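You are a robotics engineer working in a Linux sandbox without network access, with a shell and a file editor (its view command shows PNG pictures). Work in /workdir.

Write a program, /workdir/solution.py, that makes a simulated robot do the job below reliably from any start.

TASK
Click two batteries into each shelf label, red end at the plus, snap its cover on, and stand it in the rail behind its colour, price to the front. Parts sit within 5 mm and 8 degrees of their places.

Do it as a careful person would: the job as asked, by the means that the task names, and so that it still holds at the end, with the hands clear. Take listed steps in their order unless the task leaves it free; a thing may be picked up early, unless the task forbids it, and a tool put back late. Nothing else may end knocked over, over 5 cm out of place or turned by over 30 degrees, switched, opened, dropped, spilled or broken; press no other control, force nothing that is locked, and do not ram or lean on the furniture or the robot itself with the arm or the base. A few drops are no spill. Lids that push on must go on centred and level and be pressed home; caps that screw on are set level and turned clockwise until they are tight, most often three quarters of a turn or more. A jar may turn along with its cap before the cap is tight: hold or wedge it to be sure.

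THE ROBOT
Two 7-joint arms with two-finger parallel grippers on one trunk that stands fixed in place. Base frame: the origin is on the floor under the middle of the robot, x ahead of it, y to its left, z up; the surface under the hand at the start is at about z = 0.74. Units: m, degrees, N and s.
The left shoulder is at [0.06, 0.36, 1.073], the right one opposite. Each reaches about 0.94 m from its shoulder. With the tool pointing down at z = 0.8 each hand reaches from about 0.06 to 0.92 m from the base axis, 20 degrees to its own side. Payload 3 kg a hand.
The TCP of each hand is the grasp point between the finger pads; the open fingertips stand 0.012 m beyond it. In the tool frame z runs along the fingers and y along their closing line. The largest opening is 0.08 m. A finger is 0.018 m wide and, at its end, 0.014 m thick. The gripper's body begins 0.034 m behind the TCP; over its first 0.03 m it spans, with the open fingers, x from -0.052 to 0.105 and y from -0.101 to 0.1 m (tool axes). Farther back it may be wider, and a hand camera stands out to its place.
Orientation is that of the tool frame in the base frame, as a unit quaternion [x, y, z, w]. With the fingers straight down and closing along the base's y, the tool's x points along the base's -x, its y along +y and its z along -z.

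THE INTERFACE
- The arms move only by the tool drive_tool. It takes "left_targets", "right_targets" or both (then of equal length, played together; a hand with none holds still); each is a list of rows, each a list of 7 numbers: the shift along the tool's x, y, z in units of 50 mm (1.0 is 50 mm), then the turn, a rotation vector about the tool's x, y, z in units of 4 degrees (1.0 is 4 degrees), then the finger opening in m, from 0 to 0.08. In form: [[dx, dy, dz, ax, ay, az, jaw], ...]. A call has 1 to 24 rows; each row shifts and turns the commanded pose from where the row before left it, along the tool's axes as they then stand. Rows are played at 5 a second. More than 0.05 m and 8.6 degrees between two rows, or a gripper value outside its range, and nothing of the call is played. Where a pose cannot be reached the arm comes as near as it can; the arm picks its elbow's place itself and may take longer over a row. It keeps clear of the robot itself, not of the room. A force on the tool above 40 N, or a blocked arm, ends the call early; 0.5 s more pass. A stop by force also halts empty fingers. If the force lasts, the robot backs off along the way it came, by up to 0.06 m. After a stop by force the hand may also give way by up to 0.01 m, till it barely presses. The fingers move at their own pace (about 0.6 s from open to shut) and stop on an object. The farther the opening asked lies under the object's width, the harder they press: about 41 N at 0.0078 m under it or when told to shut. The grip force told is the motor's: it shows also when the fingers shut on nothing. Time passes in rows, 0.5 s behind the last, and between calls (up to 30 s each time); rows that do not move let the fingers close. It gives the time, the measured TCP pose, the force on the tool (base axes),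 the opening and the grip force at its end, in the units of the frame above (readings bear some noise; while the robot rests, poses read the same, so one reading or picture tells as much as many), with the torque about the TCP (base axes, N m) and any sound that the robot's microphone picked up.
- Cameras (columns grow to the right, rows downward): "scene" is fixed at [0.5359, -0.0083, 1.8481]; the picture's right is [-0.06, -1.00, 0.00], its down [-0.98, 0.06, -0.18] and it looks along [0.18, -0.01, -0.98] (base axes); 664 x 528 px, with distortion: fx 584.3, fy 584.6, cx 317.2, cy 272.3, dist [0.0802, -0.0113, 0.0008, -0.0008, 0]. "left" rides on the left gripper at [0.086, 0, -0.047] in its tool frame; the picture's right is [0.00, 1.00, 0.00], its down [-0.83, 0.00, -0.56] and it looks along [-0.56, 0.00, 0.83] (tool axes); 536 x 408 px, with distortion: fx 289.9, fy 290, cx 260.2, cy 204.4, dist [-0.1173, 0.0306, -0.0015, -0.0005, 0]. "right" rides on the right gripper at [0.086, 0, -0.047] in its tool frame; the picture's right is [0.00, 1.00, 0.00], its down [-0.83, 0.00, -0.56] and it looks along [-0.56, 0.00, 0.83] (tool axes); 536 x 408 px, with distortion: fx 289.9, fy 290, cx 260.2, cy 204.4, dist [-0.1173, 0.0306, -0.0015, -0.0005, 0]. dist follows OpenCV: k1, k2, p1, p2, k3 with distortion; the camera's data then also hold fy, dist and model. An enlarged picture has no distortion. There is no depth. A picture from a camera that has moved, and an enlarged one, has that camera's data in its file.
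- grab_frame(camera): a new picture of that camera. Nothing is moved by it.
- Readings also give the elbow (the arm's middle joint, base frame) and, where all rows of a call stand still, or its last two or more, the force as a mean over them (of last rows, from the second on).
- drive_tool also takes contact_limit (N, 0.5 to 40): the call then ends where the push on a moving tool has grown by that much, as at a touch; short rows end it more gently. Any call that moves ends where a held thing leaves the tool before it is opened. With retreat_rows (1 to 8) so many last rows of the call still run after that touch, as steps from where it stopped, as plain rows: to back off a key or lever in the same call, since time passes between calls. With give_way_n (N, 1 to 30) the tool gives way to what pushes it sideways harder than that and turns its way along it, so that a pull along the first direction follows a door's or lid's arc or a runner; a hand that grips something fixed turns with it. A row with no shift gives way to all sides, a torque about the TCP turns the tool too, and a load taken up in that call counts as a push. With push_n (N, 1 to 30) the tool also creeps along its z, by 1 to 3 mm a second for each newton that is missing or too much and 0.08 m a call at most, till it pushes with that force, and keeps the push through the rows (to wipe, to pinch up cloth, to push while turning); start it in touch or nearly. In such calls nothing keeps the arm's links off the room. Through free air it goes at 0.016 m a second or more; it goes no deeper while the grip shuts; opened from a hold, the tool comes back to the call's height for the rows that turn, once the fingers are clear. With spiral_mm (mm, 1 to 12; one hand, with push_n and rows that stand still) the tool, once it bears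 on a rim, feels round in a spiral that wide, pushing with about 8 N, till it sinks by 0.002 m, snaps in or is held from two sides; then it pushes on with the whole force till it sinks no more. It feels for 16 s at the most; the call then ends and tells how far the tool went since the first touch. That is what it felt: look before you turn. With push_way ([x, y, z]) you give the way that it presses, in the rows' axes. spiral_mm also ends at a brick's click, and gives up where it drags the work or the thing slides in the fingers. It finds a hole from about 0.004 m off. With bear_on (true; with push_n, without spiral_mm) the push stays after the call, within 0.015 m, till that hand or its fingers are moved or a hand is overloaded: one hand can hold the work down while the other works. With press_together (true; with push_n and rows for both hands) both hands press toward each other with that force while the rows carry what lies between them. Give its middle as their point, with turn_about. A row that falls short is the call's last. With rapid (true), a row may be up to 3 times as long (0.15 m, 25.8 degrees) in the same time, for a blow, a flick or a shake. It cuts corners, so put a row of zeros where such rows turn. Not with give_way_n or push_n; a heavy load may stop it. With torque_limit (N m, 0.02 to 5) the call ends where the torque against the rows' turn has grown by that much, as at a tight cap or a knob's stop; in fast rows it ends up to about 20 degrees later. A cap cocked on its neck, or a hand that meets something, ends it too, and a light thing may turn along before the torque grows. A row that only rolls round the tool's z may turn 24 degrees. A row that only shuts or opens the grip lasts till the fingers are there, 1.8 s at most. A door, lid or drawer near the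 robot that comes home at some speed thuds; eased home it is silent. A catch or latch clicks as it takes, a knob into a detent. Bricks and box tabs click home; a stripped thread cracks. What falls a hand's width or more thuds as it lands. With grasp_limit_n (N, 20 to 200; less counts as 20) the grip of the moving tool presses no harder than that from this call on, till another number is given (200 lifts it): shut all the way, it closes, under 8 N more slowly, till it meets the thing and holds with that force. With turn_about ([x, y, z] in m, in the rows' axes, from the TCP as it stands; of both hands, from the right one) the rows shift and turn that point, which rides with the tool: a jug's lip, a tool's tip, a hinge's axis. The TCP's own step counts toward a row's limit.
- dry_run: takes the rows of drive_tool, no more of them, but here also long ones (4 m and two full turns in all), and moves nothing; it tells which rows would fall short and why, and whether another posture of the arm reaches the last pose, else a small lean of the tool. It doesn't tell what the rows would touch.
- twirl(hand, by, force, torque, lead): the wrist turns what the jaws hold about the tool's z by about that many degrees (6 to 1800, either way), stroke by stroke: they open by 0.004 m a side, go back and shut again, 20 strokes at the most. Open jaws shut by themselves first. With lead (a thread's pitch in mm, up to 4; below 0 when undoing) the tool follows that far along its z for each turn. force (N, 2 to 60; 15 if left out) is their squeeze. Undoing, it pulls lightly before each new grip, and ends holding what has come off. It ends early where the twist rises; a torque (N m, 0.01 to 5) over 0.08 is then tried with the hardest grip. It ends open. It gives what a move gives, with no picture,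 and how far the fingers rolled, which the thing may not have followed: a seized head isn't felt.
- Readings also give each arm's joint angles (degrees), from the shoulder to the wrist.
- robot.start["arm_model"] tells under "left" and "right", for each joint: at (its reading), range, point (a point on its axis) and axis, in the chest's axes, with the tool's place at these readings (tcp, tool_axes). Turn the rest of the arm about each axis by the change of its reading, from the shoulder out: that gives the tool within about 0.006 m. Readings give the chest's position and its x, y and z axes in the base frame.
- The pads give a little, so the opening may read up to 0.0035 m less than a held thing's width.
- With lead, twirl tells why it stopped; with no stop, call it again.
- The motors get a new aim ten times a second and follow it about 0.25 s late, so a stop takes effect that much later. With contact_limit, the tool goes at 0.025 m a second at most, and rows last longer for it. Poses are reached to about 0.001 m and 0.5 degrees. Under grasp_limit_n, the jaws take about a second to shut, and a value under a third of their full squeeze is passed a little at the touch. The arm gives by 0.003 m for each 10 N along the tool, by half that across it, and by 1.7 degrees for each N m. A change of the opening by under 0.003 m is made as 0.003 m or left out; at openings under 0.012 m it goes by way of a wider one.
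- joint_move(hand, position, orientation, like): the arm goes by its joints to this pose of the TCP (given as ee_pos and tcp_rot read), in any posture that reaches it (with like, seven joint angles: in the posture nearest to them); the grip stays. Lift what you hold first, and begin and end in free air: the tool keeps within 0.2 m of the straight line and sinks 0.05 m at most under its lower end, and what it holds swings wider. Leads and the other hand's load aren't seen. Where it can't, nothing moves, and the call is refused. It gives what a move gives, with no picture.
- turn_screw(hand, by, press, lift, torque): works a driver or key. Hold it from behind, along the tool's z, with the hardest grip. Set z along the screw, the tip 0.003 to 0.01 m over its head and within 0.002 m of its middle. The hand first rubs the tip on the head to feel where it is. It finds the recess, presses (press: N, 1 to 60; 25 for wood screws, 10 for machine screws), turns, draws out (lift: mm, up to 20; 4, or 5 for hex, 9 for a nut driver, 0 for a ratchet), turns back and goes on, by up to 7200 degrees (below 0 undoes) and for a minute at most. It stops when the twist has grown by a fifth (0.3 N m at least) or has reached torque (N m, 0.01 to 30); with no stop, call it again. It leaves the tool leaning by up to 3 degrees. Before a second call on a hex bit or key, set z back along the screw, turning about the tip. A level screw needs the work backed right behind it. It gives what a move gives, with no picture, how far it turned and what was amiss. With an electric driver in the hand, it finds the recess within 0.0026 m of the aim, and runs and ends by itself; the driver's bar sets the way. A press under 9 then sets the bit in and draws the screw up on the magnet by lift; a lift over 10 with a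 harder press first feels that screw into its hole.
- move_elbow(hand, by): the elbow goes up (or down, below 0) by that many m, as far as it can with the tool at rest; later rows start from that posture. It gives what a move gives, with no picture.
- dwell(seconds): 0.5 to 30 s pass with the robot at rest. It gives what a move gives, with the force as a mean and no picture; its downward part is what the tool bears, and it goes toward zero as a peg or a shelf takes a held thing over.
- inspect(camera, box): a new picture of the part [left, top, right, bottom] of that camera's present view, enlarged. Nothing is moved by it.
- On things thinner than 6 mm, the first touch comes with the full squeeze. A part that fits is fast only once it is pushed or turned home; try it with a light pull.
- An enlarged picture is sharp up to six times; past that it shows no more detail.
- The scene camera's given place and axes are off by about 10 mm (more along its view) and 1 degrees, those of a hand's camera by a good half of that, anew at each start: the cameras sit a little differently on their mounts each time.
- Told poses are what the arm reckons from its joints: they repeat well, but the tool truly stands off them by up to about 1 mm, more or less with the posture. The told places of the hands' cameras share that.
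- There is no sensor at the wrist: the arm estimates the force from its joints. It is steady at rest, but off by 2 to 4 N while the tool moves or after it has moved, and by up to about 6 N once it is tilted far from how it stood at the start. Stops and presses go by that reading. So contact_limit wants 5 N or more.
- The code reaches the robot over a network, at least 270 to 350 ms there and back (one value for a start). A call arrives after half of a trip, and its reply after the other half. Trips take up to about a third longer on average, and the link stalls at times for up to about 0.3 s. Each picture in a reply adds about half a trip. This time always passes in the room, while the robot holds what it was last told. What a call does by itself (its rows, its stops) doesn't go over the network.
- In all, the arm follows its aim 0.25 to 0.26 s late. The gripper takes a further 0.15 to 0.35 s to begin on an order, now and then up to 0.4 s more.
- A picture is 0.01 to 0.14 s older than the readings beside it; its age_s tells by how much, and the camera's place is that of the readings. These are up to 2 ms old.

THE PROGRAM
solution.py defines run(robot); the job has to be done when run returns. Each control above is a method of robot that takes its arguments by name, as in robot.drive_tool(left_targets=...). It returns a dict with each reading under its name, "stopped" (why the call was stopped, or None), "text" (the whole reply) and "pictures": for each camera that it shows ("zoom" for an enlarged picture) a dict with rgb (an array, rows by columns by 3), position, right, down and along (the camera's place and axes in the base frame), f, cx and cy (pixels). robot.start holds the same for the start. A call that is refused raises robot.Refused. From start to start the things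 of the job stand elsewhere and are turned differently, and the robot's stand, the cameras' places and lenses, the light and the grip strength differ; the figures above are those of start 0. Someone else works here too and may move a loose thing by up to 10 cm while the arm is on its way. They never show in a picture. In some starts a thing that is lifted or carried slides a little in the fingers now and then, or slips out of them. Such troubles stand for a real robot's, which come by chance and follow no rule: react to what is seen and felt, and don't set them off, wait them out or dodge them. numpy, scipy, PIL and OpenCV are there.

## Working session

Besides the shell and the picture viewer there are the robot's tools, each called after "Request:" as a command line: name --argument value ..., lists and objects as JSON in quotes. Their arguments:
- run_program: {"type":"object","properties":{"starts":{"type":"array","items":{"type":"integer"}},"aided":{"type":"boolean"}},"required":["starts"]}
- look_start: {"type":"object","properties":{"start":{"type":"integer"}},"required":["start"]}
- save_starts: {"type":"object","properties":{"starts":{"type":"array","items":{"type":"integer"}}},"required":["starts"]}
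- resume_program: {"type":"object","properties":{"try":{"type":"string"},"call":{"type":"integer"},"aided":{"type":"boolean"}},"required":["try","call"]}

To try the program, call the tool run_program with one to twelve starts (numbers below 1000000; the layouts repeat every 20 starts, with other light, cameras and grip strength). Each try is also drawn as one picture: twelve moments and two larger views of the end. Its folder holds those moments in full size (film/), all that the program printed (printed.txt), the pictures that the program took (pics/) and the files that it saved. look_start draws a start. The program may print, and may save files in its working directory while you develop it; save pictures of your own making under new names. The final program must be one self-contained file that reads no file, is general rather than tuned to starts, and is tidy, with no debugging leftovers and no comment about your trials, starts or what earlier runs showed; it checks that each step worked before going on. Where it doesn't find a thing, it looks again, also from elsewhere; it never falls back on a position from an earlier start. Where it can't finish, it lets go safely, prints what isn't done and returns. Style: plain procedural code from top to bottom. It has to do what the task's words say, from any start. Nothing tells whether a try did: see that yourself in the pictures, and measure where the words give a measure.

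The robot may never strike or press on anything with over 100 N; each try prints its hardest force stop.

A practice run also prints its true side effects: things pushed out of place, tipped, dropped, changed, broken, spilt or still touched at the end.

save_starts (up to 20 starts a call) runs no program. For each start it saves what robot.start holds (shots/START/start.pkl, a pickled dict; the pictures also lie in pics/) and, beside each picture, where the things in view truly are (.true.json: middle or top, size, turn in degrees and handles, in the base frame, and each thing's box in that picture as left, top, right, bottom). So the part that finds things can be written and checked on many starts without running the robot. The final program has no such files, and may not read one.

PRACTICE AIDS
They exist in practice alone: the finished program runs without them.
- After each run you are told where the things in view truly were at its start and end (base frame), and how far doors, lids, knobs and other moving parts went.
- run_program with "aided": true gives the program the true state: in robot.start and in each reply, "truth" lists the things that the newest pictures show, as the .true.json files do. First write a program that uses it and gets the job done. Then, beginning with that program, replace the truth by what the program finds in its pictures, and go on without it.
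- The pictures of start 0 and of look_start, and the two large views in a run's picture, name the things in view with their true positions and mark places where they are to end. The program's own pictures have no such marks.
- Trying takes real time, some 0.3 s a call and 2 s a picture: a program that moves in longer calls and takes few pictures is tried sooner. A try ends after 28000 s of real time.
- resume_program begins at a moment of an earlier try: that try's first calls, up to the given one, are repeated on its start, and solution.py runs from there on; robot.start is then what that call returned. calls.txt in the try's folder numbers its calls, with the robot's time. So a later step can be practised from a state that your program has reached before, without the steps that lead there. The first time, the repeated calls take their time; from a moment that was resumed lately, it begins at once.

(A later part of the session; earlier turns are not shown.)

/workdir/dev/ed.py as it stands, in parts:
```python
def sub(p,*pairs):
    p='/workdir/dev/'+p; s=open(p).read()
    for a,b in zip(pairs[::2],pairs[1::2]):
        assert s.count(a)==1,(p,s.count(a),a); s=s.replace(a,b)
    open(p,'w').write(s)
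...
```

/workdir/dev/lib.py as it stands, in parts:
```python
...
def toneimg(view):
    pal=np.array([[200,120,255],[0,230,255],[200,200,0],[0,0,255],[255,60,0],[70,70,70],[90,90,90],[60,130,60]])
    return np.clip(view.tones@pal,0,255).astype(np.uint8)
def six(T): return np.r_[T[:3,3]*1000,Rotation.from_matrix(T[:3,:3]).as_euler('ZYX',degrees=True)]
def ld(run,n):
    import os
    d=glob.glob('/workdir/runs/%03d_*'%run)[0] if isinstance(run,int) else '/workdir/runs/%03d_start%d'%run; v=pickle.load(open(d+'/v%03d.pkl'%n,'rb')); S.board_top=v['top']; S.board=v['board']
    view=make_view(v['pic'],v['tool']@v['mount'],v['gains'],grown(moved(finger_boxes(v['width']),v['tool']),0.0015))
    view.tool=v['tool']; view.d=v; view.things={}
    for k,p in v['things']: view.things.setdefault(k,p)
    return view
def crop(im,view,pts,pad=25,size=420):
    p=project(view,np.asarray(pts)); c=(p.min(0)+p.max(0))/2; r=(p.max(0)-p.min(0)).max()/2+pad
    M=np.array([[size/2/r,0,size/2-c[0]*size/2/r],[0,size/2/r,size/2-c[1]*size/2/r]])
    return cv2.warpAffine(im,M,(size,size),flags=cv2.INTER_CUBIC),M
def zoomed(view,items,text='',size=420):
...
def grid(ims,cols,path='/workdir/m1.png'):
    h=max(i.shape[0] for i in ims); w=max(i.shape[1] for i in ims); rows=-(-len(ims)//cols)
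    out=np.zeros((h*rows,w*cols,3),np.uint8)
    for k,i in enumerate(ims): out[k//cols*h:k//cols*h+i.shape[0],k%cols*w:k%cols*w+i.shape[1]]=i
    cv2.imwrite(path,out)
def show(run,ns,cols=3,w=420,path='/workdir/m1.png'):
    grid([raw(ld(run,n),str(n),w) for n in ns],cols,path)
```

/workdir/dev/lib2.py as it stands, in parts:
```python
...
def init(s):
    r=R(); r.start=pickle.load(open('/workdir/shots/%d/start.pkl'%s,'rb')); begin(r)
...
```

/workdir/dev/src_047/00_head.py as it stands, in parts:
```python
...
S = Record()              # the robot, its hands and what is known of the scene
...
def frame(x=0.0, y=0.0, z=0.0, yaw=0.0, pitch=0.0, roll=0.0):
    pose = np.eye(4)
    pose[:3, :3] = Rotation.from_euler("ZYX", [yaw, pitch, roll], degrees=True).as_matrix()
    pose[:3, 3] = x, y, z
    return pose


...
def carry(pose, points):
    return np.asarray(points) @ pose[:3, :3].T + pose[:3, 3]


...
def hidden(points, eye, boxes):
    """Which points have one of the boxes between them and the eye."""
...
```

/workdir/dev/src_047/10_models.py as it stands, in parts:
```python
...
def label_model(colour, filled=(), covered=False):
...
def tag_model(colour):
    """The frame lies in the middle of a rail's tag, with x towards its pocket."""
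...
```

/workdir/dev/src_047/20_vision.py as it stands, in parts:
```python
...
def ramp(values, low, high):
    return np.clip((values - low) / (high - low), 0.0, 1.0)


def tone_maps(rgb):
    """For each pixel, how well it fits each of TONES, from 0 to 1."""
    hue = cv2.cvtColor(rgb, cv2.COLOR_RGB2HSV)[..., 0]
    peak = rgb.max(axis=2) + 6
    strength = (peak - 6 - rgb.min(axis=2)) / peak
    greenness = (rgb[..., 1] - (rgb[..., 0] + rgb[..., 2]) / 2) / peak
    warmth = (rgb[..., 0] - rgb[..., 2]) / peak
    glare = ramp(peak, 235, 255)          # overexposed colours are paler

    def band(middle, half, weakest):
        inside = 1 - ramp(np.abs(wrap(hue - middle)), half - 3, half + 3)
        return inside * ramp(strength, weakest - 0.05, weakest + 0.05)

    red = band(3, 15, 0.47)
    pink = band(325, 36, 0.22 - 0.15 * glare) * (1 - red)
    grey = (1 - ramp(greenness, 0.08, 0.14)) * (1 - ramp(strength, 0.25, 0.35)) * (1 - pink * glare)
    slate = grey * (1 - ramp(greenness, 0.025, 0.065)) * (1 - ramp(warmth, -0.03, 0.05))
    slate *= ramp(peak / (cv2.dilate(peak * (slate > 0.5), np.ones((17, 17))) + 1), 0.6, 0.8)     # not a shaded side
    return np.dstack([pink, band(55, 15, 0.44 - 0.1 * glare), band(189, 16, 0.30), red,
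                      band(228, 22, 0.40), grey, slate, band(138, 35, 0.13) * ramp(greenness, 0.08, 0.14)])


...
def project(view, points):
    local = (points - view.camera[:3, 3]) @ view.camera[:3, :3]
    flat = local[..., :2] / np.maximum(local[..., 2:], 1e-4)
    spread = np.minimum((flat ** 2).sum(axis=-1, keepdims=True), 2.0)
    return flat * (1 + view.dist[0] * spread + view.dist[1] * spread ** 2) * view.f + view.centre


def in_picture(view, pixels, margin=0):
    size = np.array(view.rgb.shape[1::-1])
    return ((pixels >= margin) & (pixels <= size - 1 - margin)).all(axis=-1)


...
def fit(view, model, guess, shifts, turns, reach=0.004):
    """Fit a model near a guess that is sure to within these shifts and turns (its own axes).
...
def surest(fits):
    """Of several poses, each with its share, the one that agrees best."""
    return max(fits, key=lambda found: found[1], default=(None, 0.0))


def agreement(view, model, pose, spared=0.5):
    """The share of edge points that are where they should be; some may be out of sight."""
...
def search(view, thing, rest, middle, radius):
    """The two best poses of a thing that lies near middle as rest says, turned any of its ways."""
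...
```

View /workdir/m1.png

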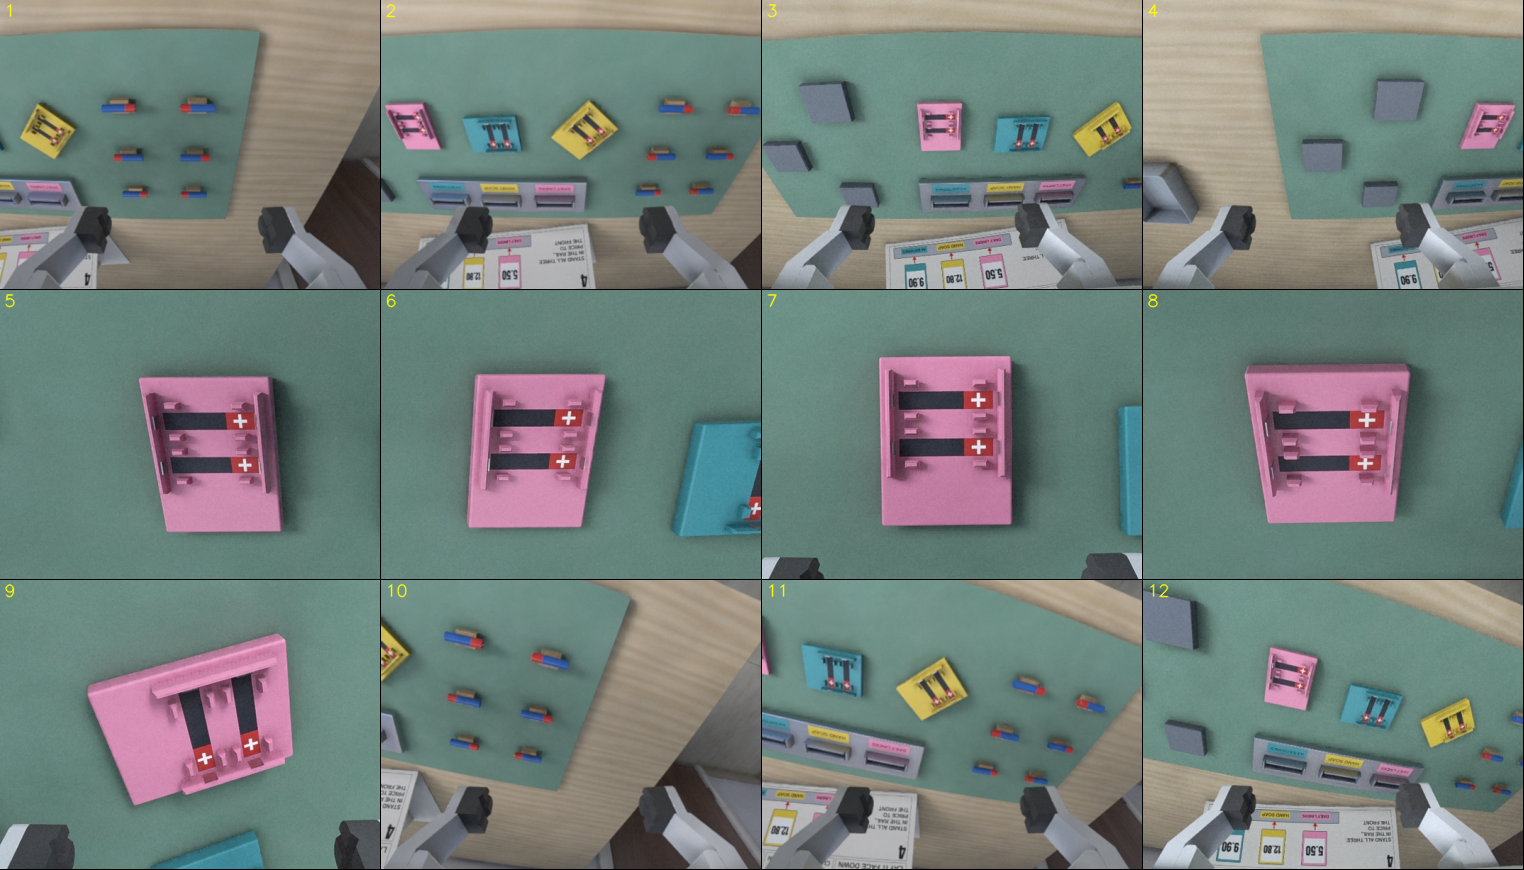

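```bash
cd /workdir/dev; cat > t51.py <<'EOF'
exec(open('lib2.py').read())
ims=[]
for run,ns,col in (((48,177),(5,6,7,8,9),'pink'),((48,162),(11,16,21,22,29),'yellow')):
    init(run[1]%20)
    lab=[l for l in S.labels if l.tone==col][0]
    pose=None
    for n in ns:
        v=ld(run,n)
        if pose is None or col=='yellow': pose=v.things[col+' label']
        g=pose
        fits=[fit(v,lab.model,guess,(0.01,)*3,(2,2,8),0.008) for guess in [pose]+search(v,lab,frame(),pose[:3,3],0.03)]
        print(n,six(g),[(six(p).round(1).tolist(),round(s,2)) for p,s in fits])
        pose,s=surest(fits)
        ims.append(zoomed(v,[(lab.model,pose)],'%d %.2f'%(n,s),300))
        if col=='yellow': ims.append(cv2.resize(toneimg(v),(300,300)))
    print([ (t['centre'],t['yaw']) for t in v.d['truth'] if t['name']=='shelf label'])
grid(ims,5)
EOF
python3 t51.py
```

```text
5 [ 534.41 -357.59  748.      0.36    0.      0.  ] [([546.3, -361.9, 722.0, 0.4, -0.6, -0.4], np.float64(0.97)), ([546.3, -361.9, 722.0, 0.4, -0.6, -0.4], np.float64(0.97)), ([545.2, -357.2, 744.1, -179.5, -0.1, -0.5], np.float64(0.36))]
6 [ 546.28 -361.92  721.96    0.4    -0.61   -0.4 ] [([544.9, -360.9, 721.3, 0.5, -0.2, -0.2], np.float64(0.99)), ([544.0, -364.8, 743.4, -179.4, -0.2, -0.2], np.float64(0.39)), ([544.9, -360.9, 721.3, 0.5, -0.2, -0.2], np.float64(0.99))]
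7 [ 544.89 -360.93  721.27    0.5    -0.23   -0.25] [([537.1, -361.1, 720.7, 0.6, 0.2, -0.7], np.float64(1.0)), ([537.1, -361.1, 720.7, 0.6, 0.3, -0.6], np.float64(1.0)), ([516.3, -361.3, 720.9, 0.7, -0.6, -0.6], np.float64(0.47))]
8 [ 537.1  -361.08  720.65    0.6     0.23   -0.67] [([531.4, -360.4, 726.4, 0.3, -0.0, -0.8], np.float64(0.45)), ([552.3, -360.3, 726.5, 0.3, 0.0, -0.6], np.float64(0.99)), ([512.6, -365.9, 754.8, 0.4, -0.3, -0.2], np.float64(0.34))]
9 [ 552.25 -360.33  726.46    0.31    0.01   -0.63] [([553.5, -339.7, 711.9, 0.7, -0.1, -3.0], np.float64(0.36)), ([536.2, -349.8, 752.1, -89.7, -1.9, 0.7], np.float64(0.37)), ([536.1, -377.2, 753.7, 90.2, 2.4, -0.8], np.float64(0.39))]
[([0.536, -0.36, 0.755], 90.0), ([0.545, -0.109, 0.755], 46.0), ([0.549, -0.241, 0.755], 2.0)]
11 [685.51  59.83 747.31  -0.25   0.     0.  ] [([689.5, 56.3, 744.7, 0.1, -0.4, -0.5], np.float64(0.59)), ([689.2, 56.5, 745.0, -0.1, 0.1, -0.3], np.float64(0.59)), ([667.4, 57.6, 747.4, -0.4, 0.3, -1.1], np.float64(0.34))]
16 [685.24  59.71 747.31  -0.5    0.    -0.  ] [([689.6, 57.8, 745.5, -0.0, 0.0, -0.1], np.float64(0.57)), ([689.6, 57.8, 745.6, -0.0, 0.1, -0.1], np.float64(0.57)), ([689.4, 57.9, 746.2, 179.9, -0.2, 0.6], np.float64(0.39))]
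21 [678.38  67.53 757.9  -81.3   16.23   7.48] [([679.6, 61.1, 754.2, -87.9, 16.7, 2.3], np.float64(0.51)), ([688.7, 55.5, 744.3, 0.4, -0.5, -0.7], np.float64(0.72)), ([666.8, 57.4, 747.8, -0.4, 0.1, -1.4], np.float64(0.38))]
22 [678.38  67.53 757.9  -81.3   16.23   7.48] [([670.3, 69.3, 765.1, -80.8, 15.5, 7.7], np.float64(0.25)), ([688.7, 56.4, 744.8, 0.0, -0.0, 0.0], np.float64(0.7)), ([688.7, 56.4, 744.8, -180.0, 0.0, 0.1], np.float64(0.42))]
29 [676.71  67.51 758.62 -79.82  18.37   8.99] [([677.6, 65.9, 751.1, -81.7, 17.4, 12.4], np.float64(0.33)), ([685.6, 60.1, 747.6, 0.2, -0.2, 0.2], np.float64(0.68)), ([685.6, 60.1, 747.5, -179.8, 0.3, -0.1], np.float64(0.45))]
[([0.678, -0.164, 0.755], 157.0), ([0.686, 0.06, 0.755], 90.0), ([0.686, -0.05, 0.755], 90.0)]
```

View /workdir/m1.png

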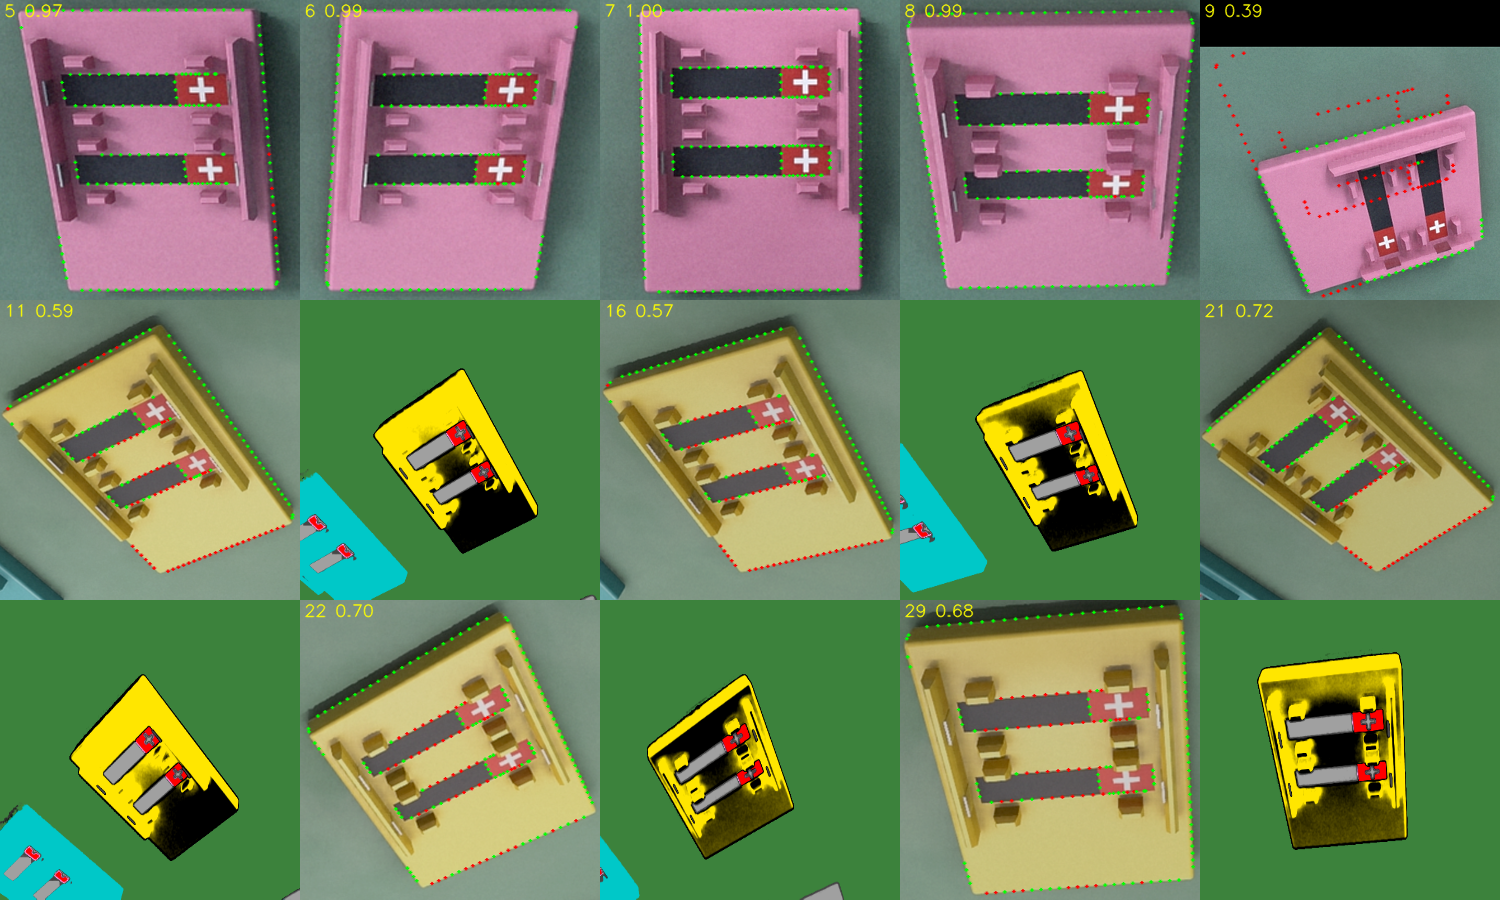

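```bash
cd /workdir/dev; cat > t52.py <<'EOF'
exec(open('lib2.py').read())
import os
rows={}
for f in sorted(glob.glob('/workdir/runs/0[34]*_start*/log.txt')):
    s=int(f.split('start')[1].split('/')[0])
    for l in open(f):
        m=re.search(r'calibrated (\w+) \[(.*?)\]',l)
        if m: rows[(s,m.group(1))]=[float(x) for x in m.group(2).split()]
a=np.array(list(rows.values())); print(len(a),a.mean(0),a.std(0))
d=a[:,:3]-(86,0,-47); al=d@np.array([-0.56,0,0.83]); dn=d@np.array([-0.83,0,-0.56])
print('along',al.std(),np.sort(al)[[0,1,2,-3,-2,-1]],'down',dn.std(),np.abs(dn).max(),'right',d[:,1].std(),np.abs(d[:,1]).max())
print(np.abs(a[:,3:]-a[:,3:].mean(0)).max(0))
for n in (11,16,22,29):
    v=ld((48,162),n); p=frame(0.686,0.06,0.748)
    if n<27: p=frame(0.689,0.057,0.745)
    px=project(v,carry(p,[(0.03,0,0.008),(0.02,0.02,0.008),(-0.008,0,0.008),(-0.034,0,0.008),(0.06,0,0)])).round().astype(int)
    c=v.rgb[px[:,1],px[:,0]]; h=cv2.cvtColor(c[None],cv2.COLOR_RGB2HSV)[0]
    print(n,v.d['gains']); print(np.c_[c,h[:,0],(c.max(1)-c.min(1))/(c.max(1)+6)])
EOF
python3 t52.py; ls /workdir/shots | wc -l; cat t44.py
```

```text
104 [ 85.65   0.19 -46.8   89.99  -0.   -34.23] [5.24 3.32 6.2  0.41 0.39 0.39]
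along 7.368963498388902 [-14.55 -14.25 -14.2   13.82  14.47  14.64] down 3.437358146185516 11.178999999999998 right 3.3210591942327126 9.3
[1.39 1.1  1.03]
11 [0.93 1.   1.01]
[[187.65 194.7  118.72  65.57   0.38]
 [188.72 194.03 120.24  64.32   0.37]
 [188.17 188.98 110.17  60.62   0.4 ]
 [184.9  176.96  88.18  55.08   0.51]
 [107.91 139.33 121.8  146.52   0.22]]
16 [0.93 1.   1.01]
[[177.56 183.85 110.11  65.12   0.39]
 [177.31 181.38 109.67  63.41   0.38]
 [178.97 182.33 111.98  62.86   0.37]
 [176.74 174.73  98.63  58.45   0.43]
 [101.13 131.1  114.26 146.29   0.22]]
22 [0.93 1.   1.01]
[[191.1  196.29 112.52  63.72   0.41]
 [190.49 193.4  108.9   62.07   0.42]
 [190.18 192.9  114.09  62.07   0.4 ]
 [190.64 194.63 123.09  63.35   0.36]
 [107.84 140.68 122.18 146.2    0.22]]
29 [0.93 1.   1.01]
[[177.97 182.89 103.36  63.71   0.42]
 [177.86 179.29 100.52  61.09   0.43]
 [177.43 181.5  111.77  63.5    0.37]
 [173.42 165.71  91.76  54.34   0.46]
 [ 99.77 129.55 112.83 146.3    0.22]]
100
exec(open('lib2.py').read())
import os
from multiprocessing import Pool
# every survey of recent aided runs, against the truth
def cases():
    for d in sorted(glob.glob('/workdir/runs/04[012]*')+glob.glob('/workdir/runs/039*')):
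        yield int(os.path.basename(d)[:3]),int(d.split('start')[1])
def one(run):
    init(run[1]%20); views=[]
    for n in (1,2,3,4):
        v=ld(run,n); v.hand=getattr(S,v.d['hand']); views.append(v)
    for n in range(17,30):
        v=ld(run,n); getattr(S,v.d['hand']).mount=v.d['mount']
    for v in views: v.camera=v.tool@v.hand.mount
    t=time.time(); find_board(views); read_scene(views); dt=time.time()-t
    truth=[x for v in views for x in v.d['truth']]
    msg=[]
    for th in loose_things():
        name={'battery':'battery','cover':'battery cover'}.get(th.kind,'shelf label')
        e=min(norm(np.array(x['centre'])[:2]-th.pose[:2,3]) for x in truth if x['name']==name)
        if e>0.004 or perched(th): msg.append((th.name,round(e*1000,1),six(th.pose).round()))
    sh=[round(max(agreement(v,l.model,measure(v,l,l.pose)[0]) if measure(v,l,l.pose)[0] is not None else 0 for v in views),2) for l in S.labels]
    return run,len(loose_things()),'%.0fs'%dt,sh,msg
with Pool(2) as p:
    for r in p.imap(one,list(cases())): print(*r)
```

```bash
cd /workdir/dev; cat > t53.py <<'EOF'
exec(open('lib2.py').read())
import os
from multiprocessing import Pool
def hs(c):
    h=cv2.cvtColor(c[None].astype(np.float32),cv2.COLOR_RGB2HSV)[0]; return h[:,0],(c.max(1)-c.min(1))/(c.max(1)+6)
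def one(d):
    run=int(os.path.basename(d)[:3]),int(d.split('start')[1])
    out=[run]
    try:
        tab=[]
        for n in (1,2,3,4):
            v=ld(run,n); b=ld(run,12).d['board']
            xs=np.arange(b[0,0]-0.035,b[0,1]+0.03,0.003); ys=np.arange(b[1,0]-0.08,b[1,1]+0.08,0.003)
            P=np.stack(np.meshgrid(xs,ys,[0.74],indexing='ij'),-1).reshape(-1,3)
            P=P[(P[:,0]<b[0,0]-0.015)|(P[:,1]<b[1,0]-0.02)|(P[:,1]>b[1,1]+0.02)]
            px=project(v,P); ok=in_picture(v,px,3); P=P[ok]; px=px[ok].round().astype(int); ok=~hidden(P,v.camera[:3,3],v.blockers)
            tab.append(v.rgb[px[ok,1],px[ok,0]])
        h,s=hs(np.vstack(tab)); out+=['table hue',np.percentile(h,(50,99)).round(),'str',np.percentile(s,(50,99)).round(2),'frac',round(((h>52)&(h<75)&(s>0.25)).mean(),3)]
    except Exception as e: out.append(repr(e))
    return out
ds={}
for d in sorted(glob.glob('/workdir/runs/0[34]*_start*')):
    if os.path.exists(d+'/v012.pkl') and int(os.path.basename(d)[:3]) not in (44,45,46,47): ds[d.split('start')[1]]=d
with Pool(2) as p:
    for r in p.imap(one,list(ds.values())): print(*r)
EOF
python3 t53.py
```

```text
(33, 30) table hue [41. 43.] str [0.25 0.28] frac 0.0
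(30, 31) table hue [40. 43.] str [0.24 0.3 ] frac 0.0
(30, 32) table hue [38. 40.] str [0.27 0.3 ] frac 0.0
(33, 33) table hue [41. 43.] str [0.25 0.28] frac 0.0
(30, 34) table hue [41. 43.] str [0.25 0.3 ] frac 0.0
(33, 35) table hue [39. 41.] str [0.26 0.3 ] frac 0.0
(38, 36) table hue [39. 41.] str [0.26 0.29] frac 0.0
(39, 37) table hue [38. 40.] str [0.25 0.3 ] frac 0.0
(39, 38) table hue [40. 44.] str [0.26 0.3 ] frac 0.0
(39, 39) table hue [40. 45.] str [0.26 0.31] frac 0.0
(40, 40) table hue [41. 46.] str [0.23 0.27] frac 0.0
(39, 41) table hue [38. 40.] str [0.26 0.31] frac 0.0
(40, 42) table hue [38. 40.] str [0.26 0.31] frac 0.0
(39, 43) table hue [39. 42.] str [0.26 0.31] frac 0.0
(39, 44) table hue [41. 46.] str [0.24 0.28] frac 0.0
(39, 45) table hue [41. 73.] str [0.24 0.28] frac 0.0
(40, 48) table hue [39. 42.] str [0.26 0.3 ] frac 0.0
(40, 51) table hue [39. 42.] str [0.26 0.3 ] frac 0.0
(41, 46) table hue [39. 42.] str [0.25 0.3 ] frac 0.0
(41, 52) table hue [38. 44.] str [0.26 0.3 ] frac 0.0
(41, 54) table hue [41. 54.] str [0.26 0.3 ] frac 0.0
(41, 55) table hue [39. 43.] str [0.26 0.29] frac 0.0
(41, 57) table hue [39. 42.] str [0.25 0.3 ] frac 0.0
(41, 68) table hue [40. 45.] str [0.25 0.31] frac 0.0
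(43, 81) table hue [41. 45.] str [0.24 0.29] frac 0.0
(42, 83) table hue [41. 48.] str [0.25 0.31] frac 0.0
(42, 84) table hue [39. 43.] str [0.26 0.3 ] frac 0.0
(43, 85) table hue [40. 43.] str [0.24 0.28] frac 0.0
(42, 87) table hue [ 39. 124.] str [0.26 0.3 ] frac 0.0
(42, 89) table hue [39. 42.] str [0.26 0.3 ] frac 0.0
(42, 90) table hue [40. 44.] str [0.26 0.29] frac 0.0
(42, 93) table hue [40. 44.] str [0.26 0.29] frac 0.0
(42, 96) table hue [40. 43.] str [0.26 0.29] frac 0.0
(42, 98) table hue [40. 43.] str [0.25 0.3 ] frac 0.0
(42, 99) table hue [41. 44.] str [0.24 0.27] frac 0.0
(43, 71) table hue [40. 45.] str [0.25 0.29] frac 0.0
(43, 72) table hue [38. 41.] str [0.27 0.31] frac 0.0
(43, 74) table hue [40. 43.] str [0.24 0.28] frac 0.0
(43, 75) table hue [42. 45.] str [0.23 0.27] frac 0.0
(43, 77) table hue [40. 42.] str [0.26 0.29] frac 0.0
(43, 80) table hue [38. 41.] str [0.26 0.3 ] frac 0.0
(48, 160) table hue [38. 41.] str [0.26 0.3 ] frac 0.0
(48, 161) table hue [42. 45.] str [0.24 0.28] frac 0.0
(48, 162) table hue [48. 69.] str [0.21 0.26] frac 0.0
(48, 163) table hue [39. 42.] str [0.26 0.3 ] frac 0.0
(48, 164) table hue [40. 43.] str [0.25 0.28] frac 0.0
(48, 165) table hue [ 41. 171.] str [0.24 0.28] frac 0.0
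(48, 168) table hue [38. 42.] str [0.26 0.31] frac 0.0
(48, 171) table hue [40. 43.] str [0.25 0.29] frac 0.0
(48, 172) table hue [40. 45.] str [0.25 0.28] frac 0.0
(48, 175) table hue [39. 42.] str [0.25 0.29] frac 0.0
(48, 177) table hue [39. 42.] str [0.25 0.3 ] frac 0.0
(48, 179) table hue [ 38. 196.] str [0.26 0.31] frac 0.0
```

```bash
cd /workdir/dev; cat > t54.py <<'EOF'
import glob,re,sys,collections,numpy as np
res=collections.defaultdict(list)
for f in sorted(sum([glob.glob('/workdir/runs/%03d_*/log.txt'%int(r)) for r in sys.argv[1:]],[])):
    n=0
    for l in open(f):
        m=re.search(r'look (\d+)',l)
        if m: n=int(m.group(1))
        m=re.search(r'(sight|load|stands) (.*?) ?(change )?\[',l)
        if m:
            fits=re.findall(r'\[([0-9., ]+)\]',l)
            fits=[x for x in fits if ',' in x or re.fullmatch(r'[01]\.\d+',x)]
            if fits: res[m.group(1)+' '+m.group(2)].append((max(float(x) for x in fits[-1].split(',')),f.split('/')[3].replace('_start','/'),n))
for k,v in sorted(res.items()):
    v.sort(); print(k,len(v),'pct',np.percentile([x[0] for x in v],(1,5,25,50)).round(2),' '.join('%.2f@%s:%d'%x for x in v[:6]))
EOF
python3 t54.py 40 41 42 43 48
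```

```text
load battery 237 pct [0.56 0.62 0.81 0.84] 0.56@040/40:24 0.56@042/81:24 0.56@042/81:52 0.56@042/81:83 0.56@043/81:41 0.56@043/81:55
load cover 122 pct [0.46 0.49 0.7  0.86] 0.45@043/75:90 0.46@040/51:71 0.46@043/85:105 0.47@048/168:64 0.47@048/171:75 0.48@042/99:71
load pink label 75 pct [0.82 0.87 0.96 0.99] 0.81@042/85:117 0.82@040/48:69 0.86@041/57:82 0.86@043/77:160 0.87@042/87:108 0.87@042/93:98
load teal label 78 pct [0.75 0.77 0.86 0.99] 0.74@042/85:90 0.75@048/161:66 0.76@042/81:65 0.77@042/87:81 0.77@043/85:213 0.78@042/98:51
load yellow label 81 pct [0.72 0.77 0.89 0.98] 0.61@043/75:18 0.75@043/77:94 0.76@043/81:50 0.76@048/165:50 0.77@042/81:33 0.77@048/161:48
sight  2 pct [0.92 0.92 0.94 0.96] 0.92@048/165:75 0.99@042/99:83
sight battery 594 pct [0.84 0.88 0.92 0.94] 0.82@042/93:28 0.83@043/74:252 0.83@048/161:38 0.84@042/93:30 0.84@042/99:64 0.84@042/99:65
sight cover 341 pct [0.74 0.99 1.   1.  ] 0.73@043/71:82 0.73@043/85:68 0.74@043/71:37 0.74@043/71:87 0.74@043/85:73 0.92@043/71:57
sight pink label 522 pct [0.84 0.89 0.95 0.98] 0.75@048/161:79 0.80@043/71:133 0.80@048/165:85 0.81@042/83:97 0.82@048/165:86 0.84@048/165:74
sight pink tag 114 pct [0.94 1.   1.   1.  ] 0.61@048/162:92 0.93@048/162:93 0.98@042/85:117 0.99@048/161:84 1.00@040/40:69 1.00@040/40:70
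sight teal label 503 pct [0.83 0.88 0.94 0.97] 0.80@041/68:49 0.82@041/54:78 0.83@040/42:64 0.83@042/85:64 0.83@042/85:75 0.83@042/85:88
sight teal tag 114 pct [0.98 0.99 1.   1.  ] 0.94@048/165:68 0.98@040/51:51 0.98@041/54:80 0.98@042/99:76 0.98@048/171:62 0.98@048/175:51
sight yellow label 516 pct [0.75 0.88 0.94 0.98] 0.68@048/162:29 0.69@040/48:28 0.69@043/75:28 0.71@048/162:50 0.72@042/85:28 0.75@043/85:121
sight yellow tag 114 pct [0.99 1.   1.   1.  ] 0.94@043/74:205 0.99@048/161:48 1.00@040/40:33 1.00@040/40:34 1.00@040/40:72 1.00@040/42:48
stands  228 pct [0.77 0.79 0.82 0.84] 0.76@041/55:70 0.77@041/57:83 0.77@041/57:84 0.77@042/84:70 0.78@041/46:104 0.78@041/46:105
```

```bash
cd /workdir/dev; cat > /tmp/e.py <<'EOF'
from ed import *
sub('src/20_vision.py','''    grey = (1 - ramp(greenness''','''    yellow = np.maximum(band(55, 15, 0.44 - 0.1 * glare), band(63, 12, 0.28))     # with a sheen, it is as pale as wood
    grey = (1 - ramp(greenness''','''    return np.dstack([pink, band(55, 15, 0.44 - 0.1 * glare), band(189, 16, 0.30), red,
                      band(228, 22, 0.40), grey, slate, band(138, 35, 0.13) * ramp(greenness, 0.08, 0.14)])''','''    green = band(138, 35, 0.13) * ramp(greenness, 0.08, 0.14)
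    return np.dstack([pink, yellow, band(189, 16, 0.30), red, band(228, 22, 0.40), grey, slate, green])''')
EOF
PYTHONPATH=. python3 /tmp/e.py; cat > t55.py <<'EOF'
exec(open('lib2.py').read())
ims=[]
for run,n,name,st in (((48,162),30,'yellow label',()),((40,48),28,'yellow label',([0,1],)),((43,75),28,'yellow label',([0,1],)),((48,162),50,'yellow label',()),((42,85),28,'yellow label',()),((48,162),92,'pink tag',()),((48,161),79,'pink label',()),((43,75),18,'yellow label',())):
    if n==30: n=29
    v=ld(run,n); nx=ld(run,n+1); pose=nx.things[name]; col=name.split()[0]
    if 'tag' in name: ms=[tag_model(col)]
    else: ms=[label_model(col,f,c) for f,c in (([],False),([0],False),([0,1],False),([0,1],True))]
    m=max(ms,key=lambda m:agreement(v,m,pose)); s=agreement(v,m,pose)
    ims.append(zoomed(v,[(m,pose)],'%s %d %.2f'%(run,n,s),300)); ims.append(crop(toneimg(v),v,carry(pose,m.edges['point']),12,300)[0])
grid(ims,4)
EOF
python3 t55.py
```

```text
(no output)
```

View /workdir/m1.png

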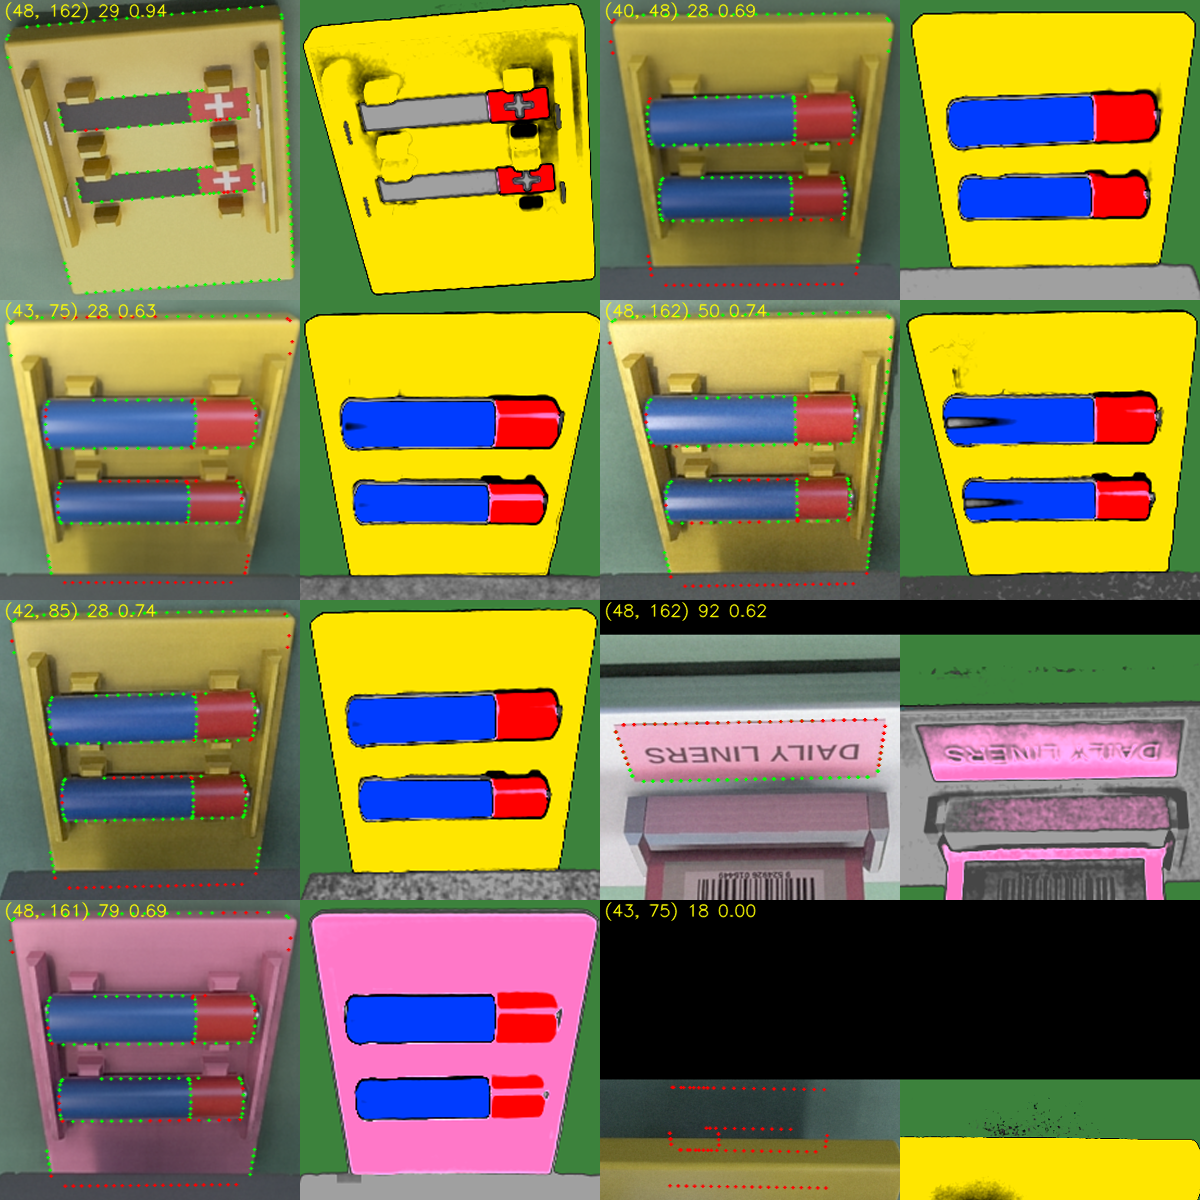

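```bash
cd /workdir/dev; cat > t56.py <<'EOF'
exec(open('lib2.py').read())
for run,n in (((48,162),92),((48,162),93),((48,161),84)):
    v=ld(run,n); p=ld(run,n+1).things['pink tag']
    pts=[(-0.008,0,0),(-0.008,0.028,0),(-0.008,-0.028,0),(0.008,0,0),(0,0.03,0),(-0.012,0,0),(0,0.04,0),(0.012,0,0),(0.019,0,0.015),(0.017,0,0.008),(-0.025,0,-0.0125)]
    px=project(v,carry(p,pts)).round().astype(int); ok=in_picture(v,px); px=px[ok]
    c=v.rgb[px[:,1],px[:,0]]; h=cv2.cvtColor(c[None],cv2.COLOR_RGB2HSV)[0]
    print(n,v.d['gains']); print(np.c_[np.array(pts)[ok]*1000,c,h[:,0],(c.max(1)-c.min(1))/(c.max(1)+6)])
show((48,162),(1,2,3,4,92,93,94,95,91),3,420)
EOF
python3 t56.py
```

```text
92 [0.92 1.   0.99]
[[ -8.     0.     0.   214.94 166.13 196.32 322.9    0.22]
 [ -8.    28.     0.   217.2  175.06 204.43 318.19   0.19]
 [ -8.   -28.     0.   217.94 170.99 200.15 322.73   0.21]
 [  8.     0.     0.   145.91  90.41 111.72 336.97   0.37]
 [  0.    30.     0.   222.81 173.5  201.61 325.79   0.22]
 [-12.     0.     0.   215.55 232.96 234.45 184.74   0.08]
 [  0.    40.     0.   202.23 220.11 222.89 188.07   0.09]
 [ 12.     0.     0.    74.01  82.96  90.11 206.62   0.17]
 [ 19.     0.    15.    61.86  50.73  55.81 332.62   0.16]
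 [ 17.     0.     8.   124.71  96.92 112.73 325.86   0.21]]
93 [0.92 1.   0.99]
[[ -8.     0.     0.   252.91 182.11 215.32 331.86   0.27]
 [ -8.    28.     0.   253.72 191.05 223.12 329.29   0.24]
 [ -8.   -28.     0.   254.37 189.47 223.18 328.83   0.25]
 [  8.     0.     0.   152.24  93.67 117.47 335.63   0.37]
 [  0.    30.     0.   254.78 185.85 219.27 330.91   0.26]
 [-12.     0.     0.   250.51 252.89 253.98 198.84   0.01]
 [  0.    40.     0.   231.86 240.91 244.24 196.12   0.05]
 [ 12.     0.     0.    85.12  95.96 100.64 198.09   0.15]
 [ 19.     0.    15.    68.49  59.72  63.78 332.26   0.12]
 [ 17.     0.     8.   135.22 105.29 122.24 326.03   0.21]]
84 [0.97 1.   1.  ]
[[ -8.     0.     0.   105.11  61.93  82.99 330.73   0.39]
 [ -8.    28.     0.   117.42  70.62  94.29 329.65   0.38]
 [ -8.   -28.     0.   120.31  70.67  89.61 337.1    0.39]
 [  8.     0.     0.    86.41  49.86  64.13 336.57   0.4 ]
 [  0.    30.     0.   133.44  79.28 102.54 334.23   0.39]
 [-12.     0.     0.   100.28 105.47 110.59 209.82   0.09]
 [  0.    40.     0.   155.67 161.85 164.51 198.08   0.05]
 [ 12.     0.     0.    48.14  53.76  59.72 210.9    0.18]
 [ 19.     0.    15.    84.67  85.45  91.74 233.34   0.07]
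 [ 17.     0.     8.    69.53  65.96  77.7  258.28   0.14]]
```

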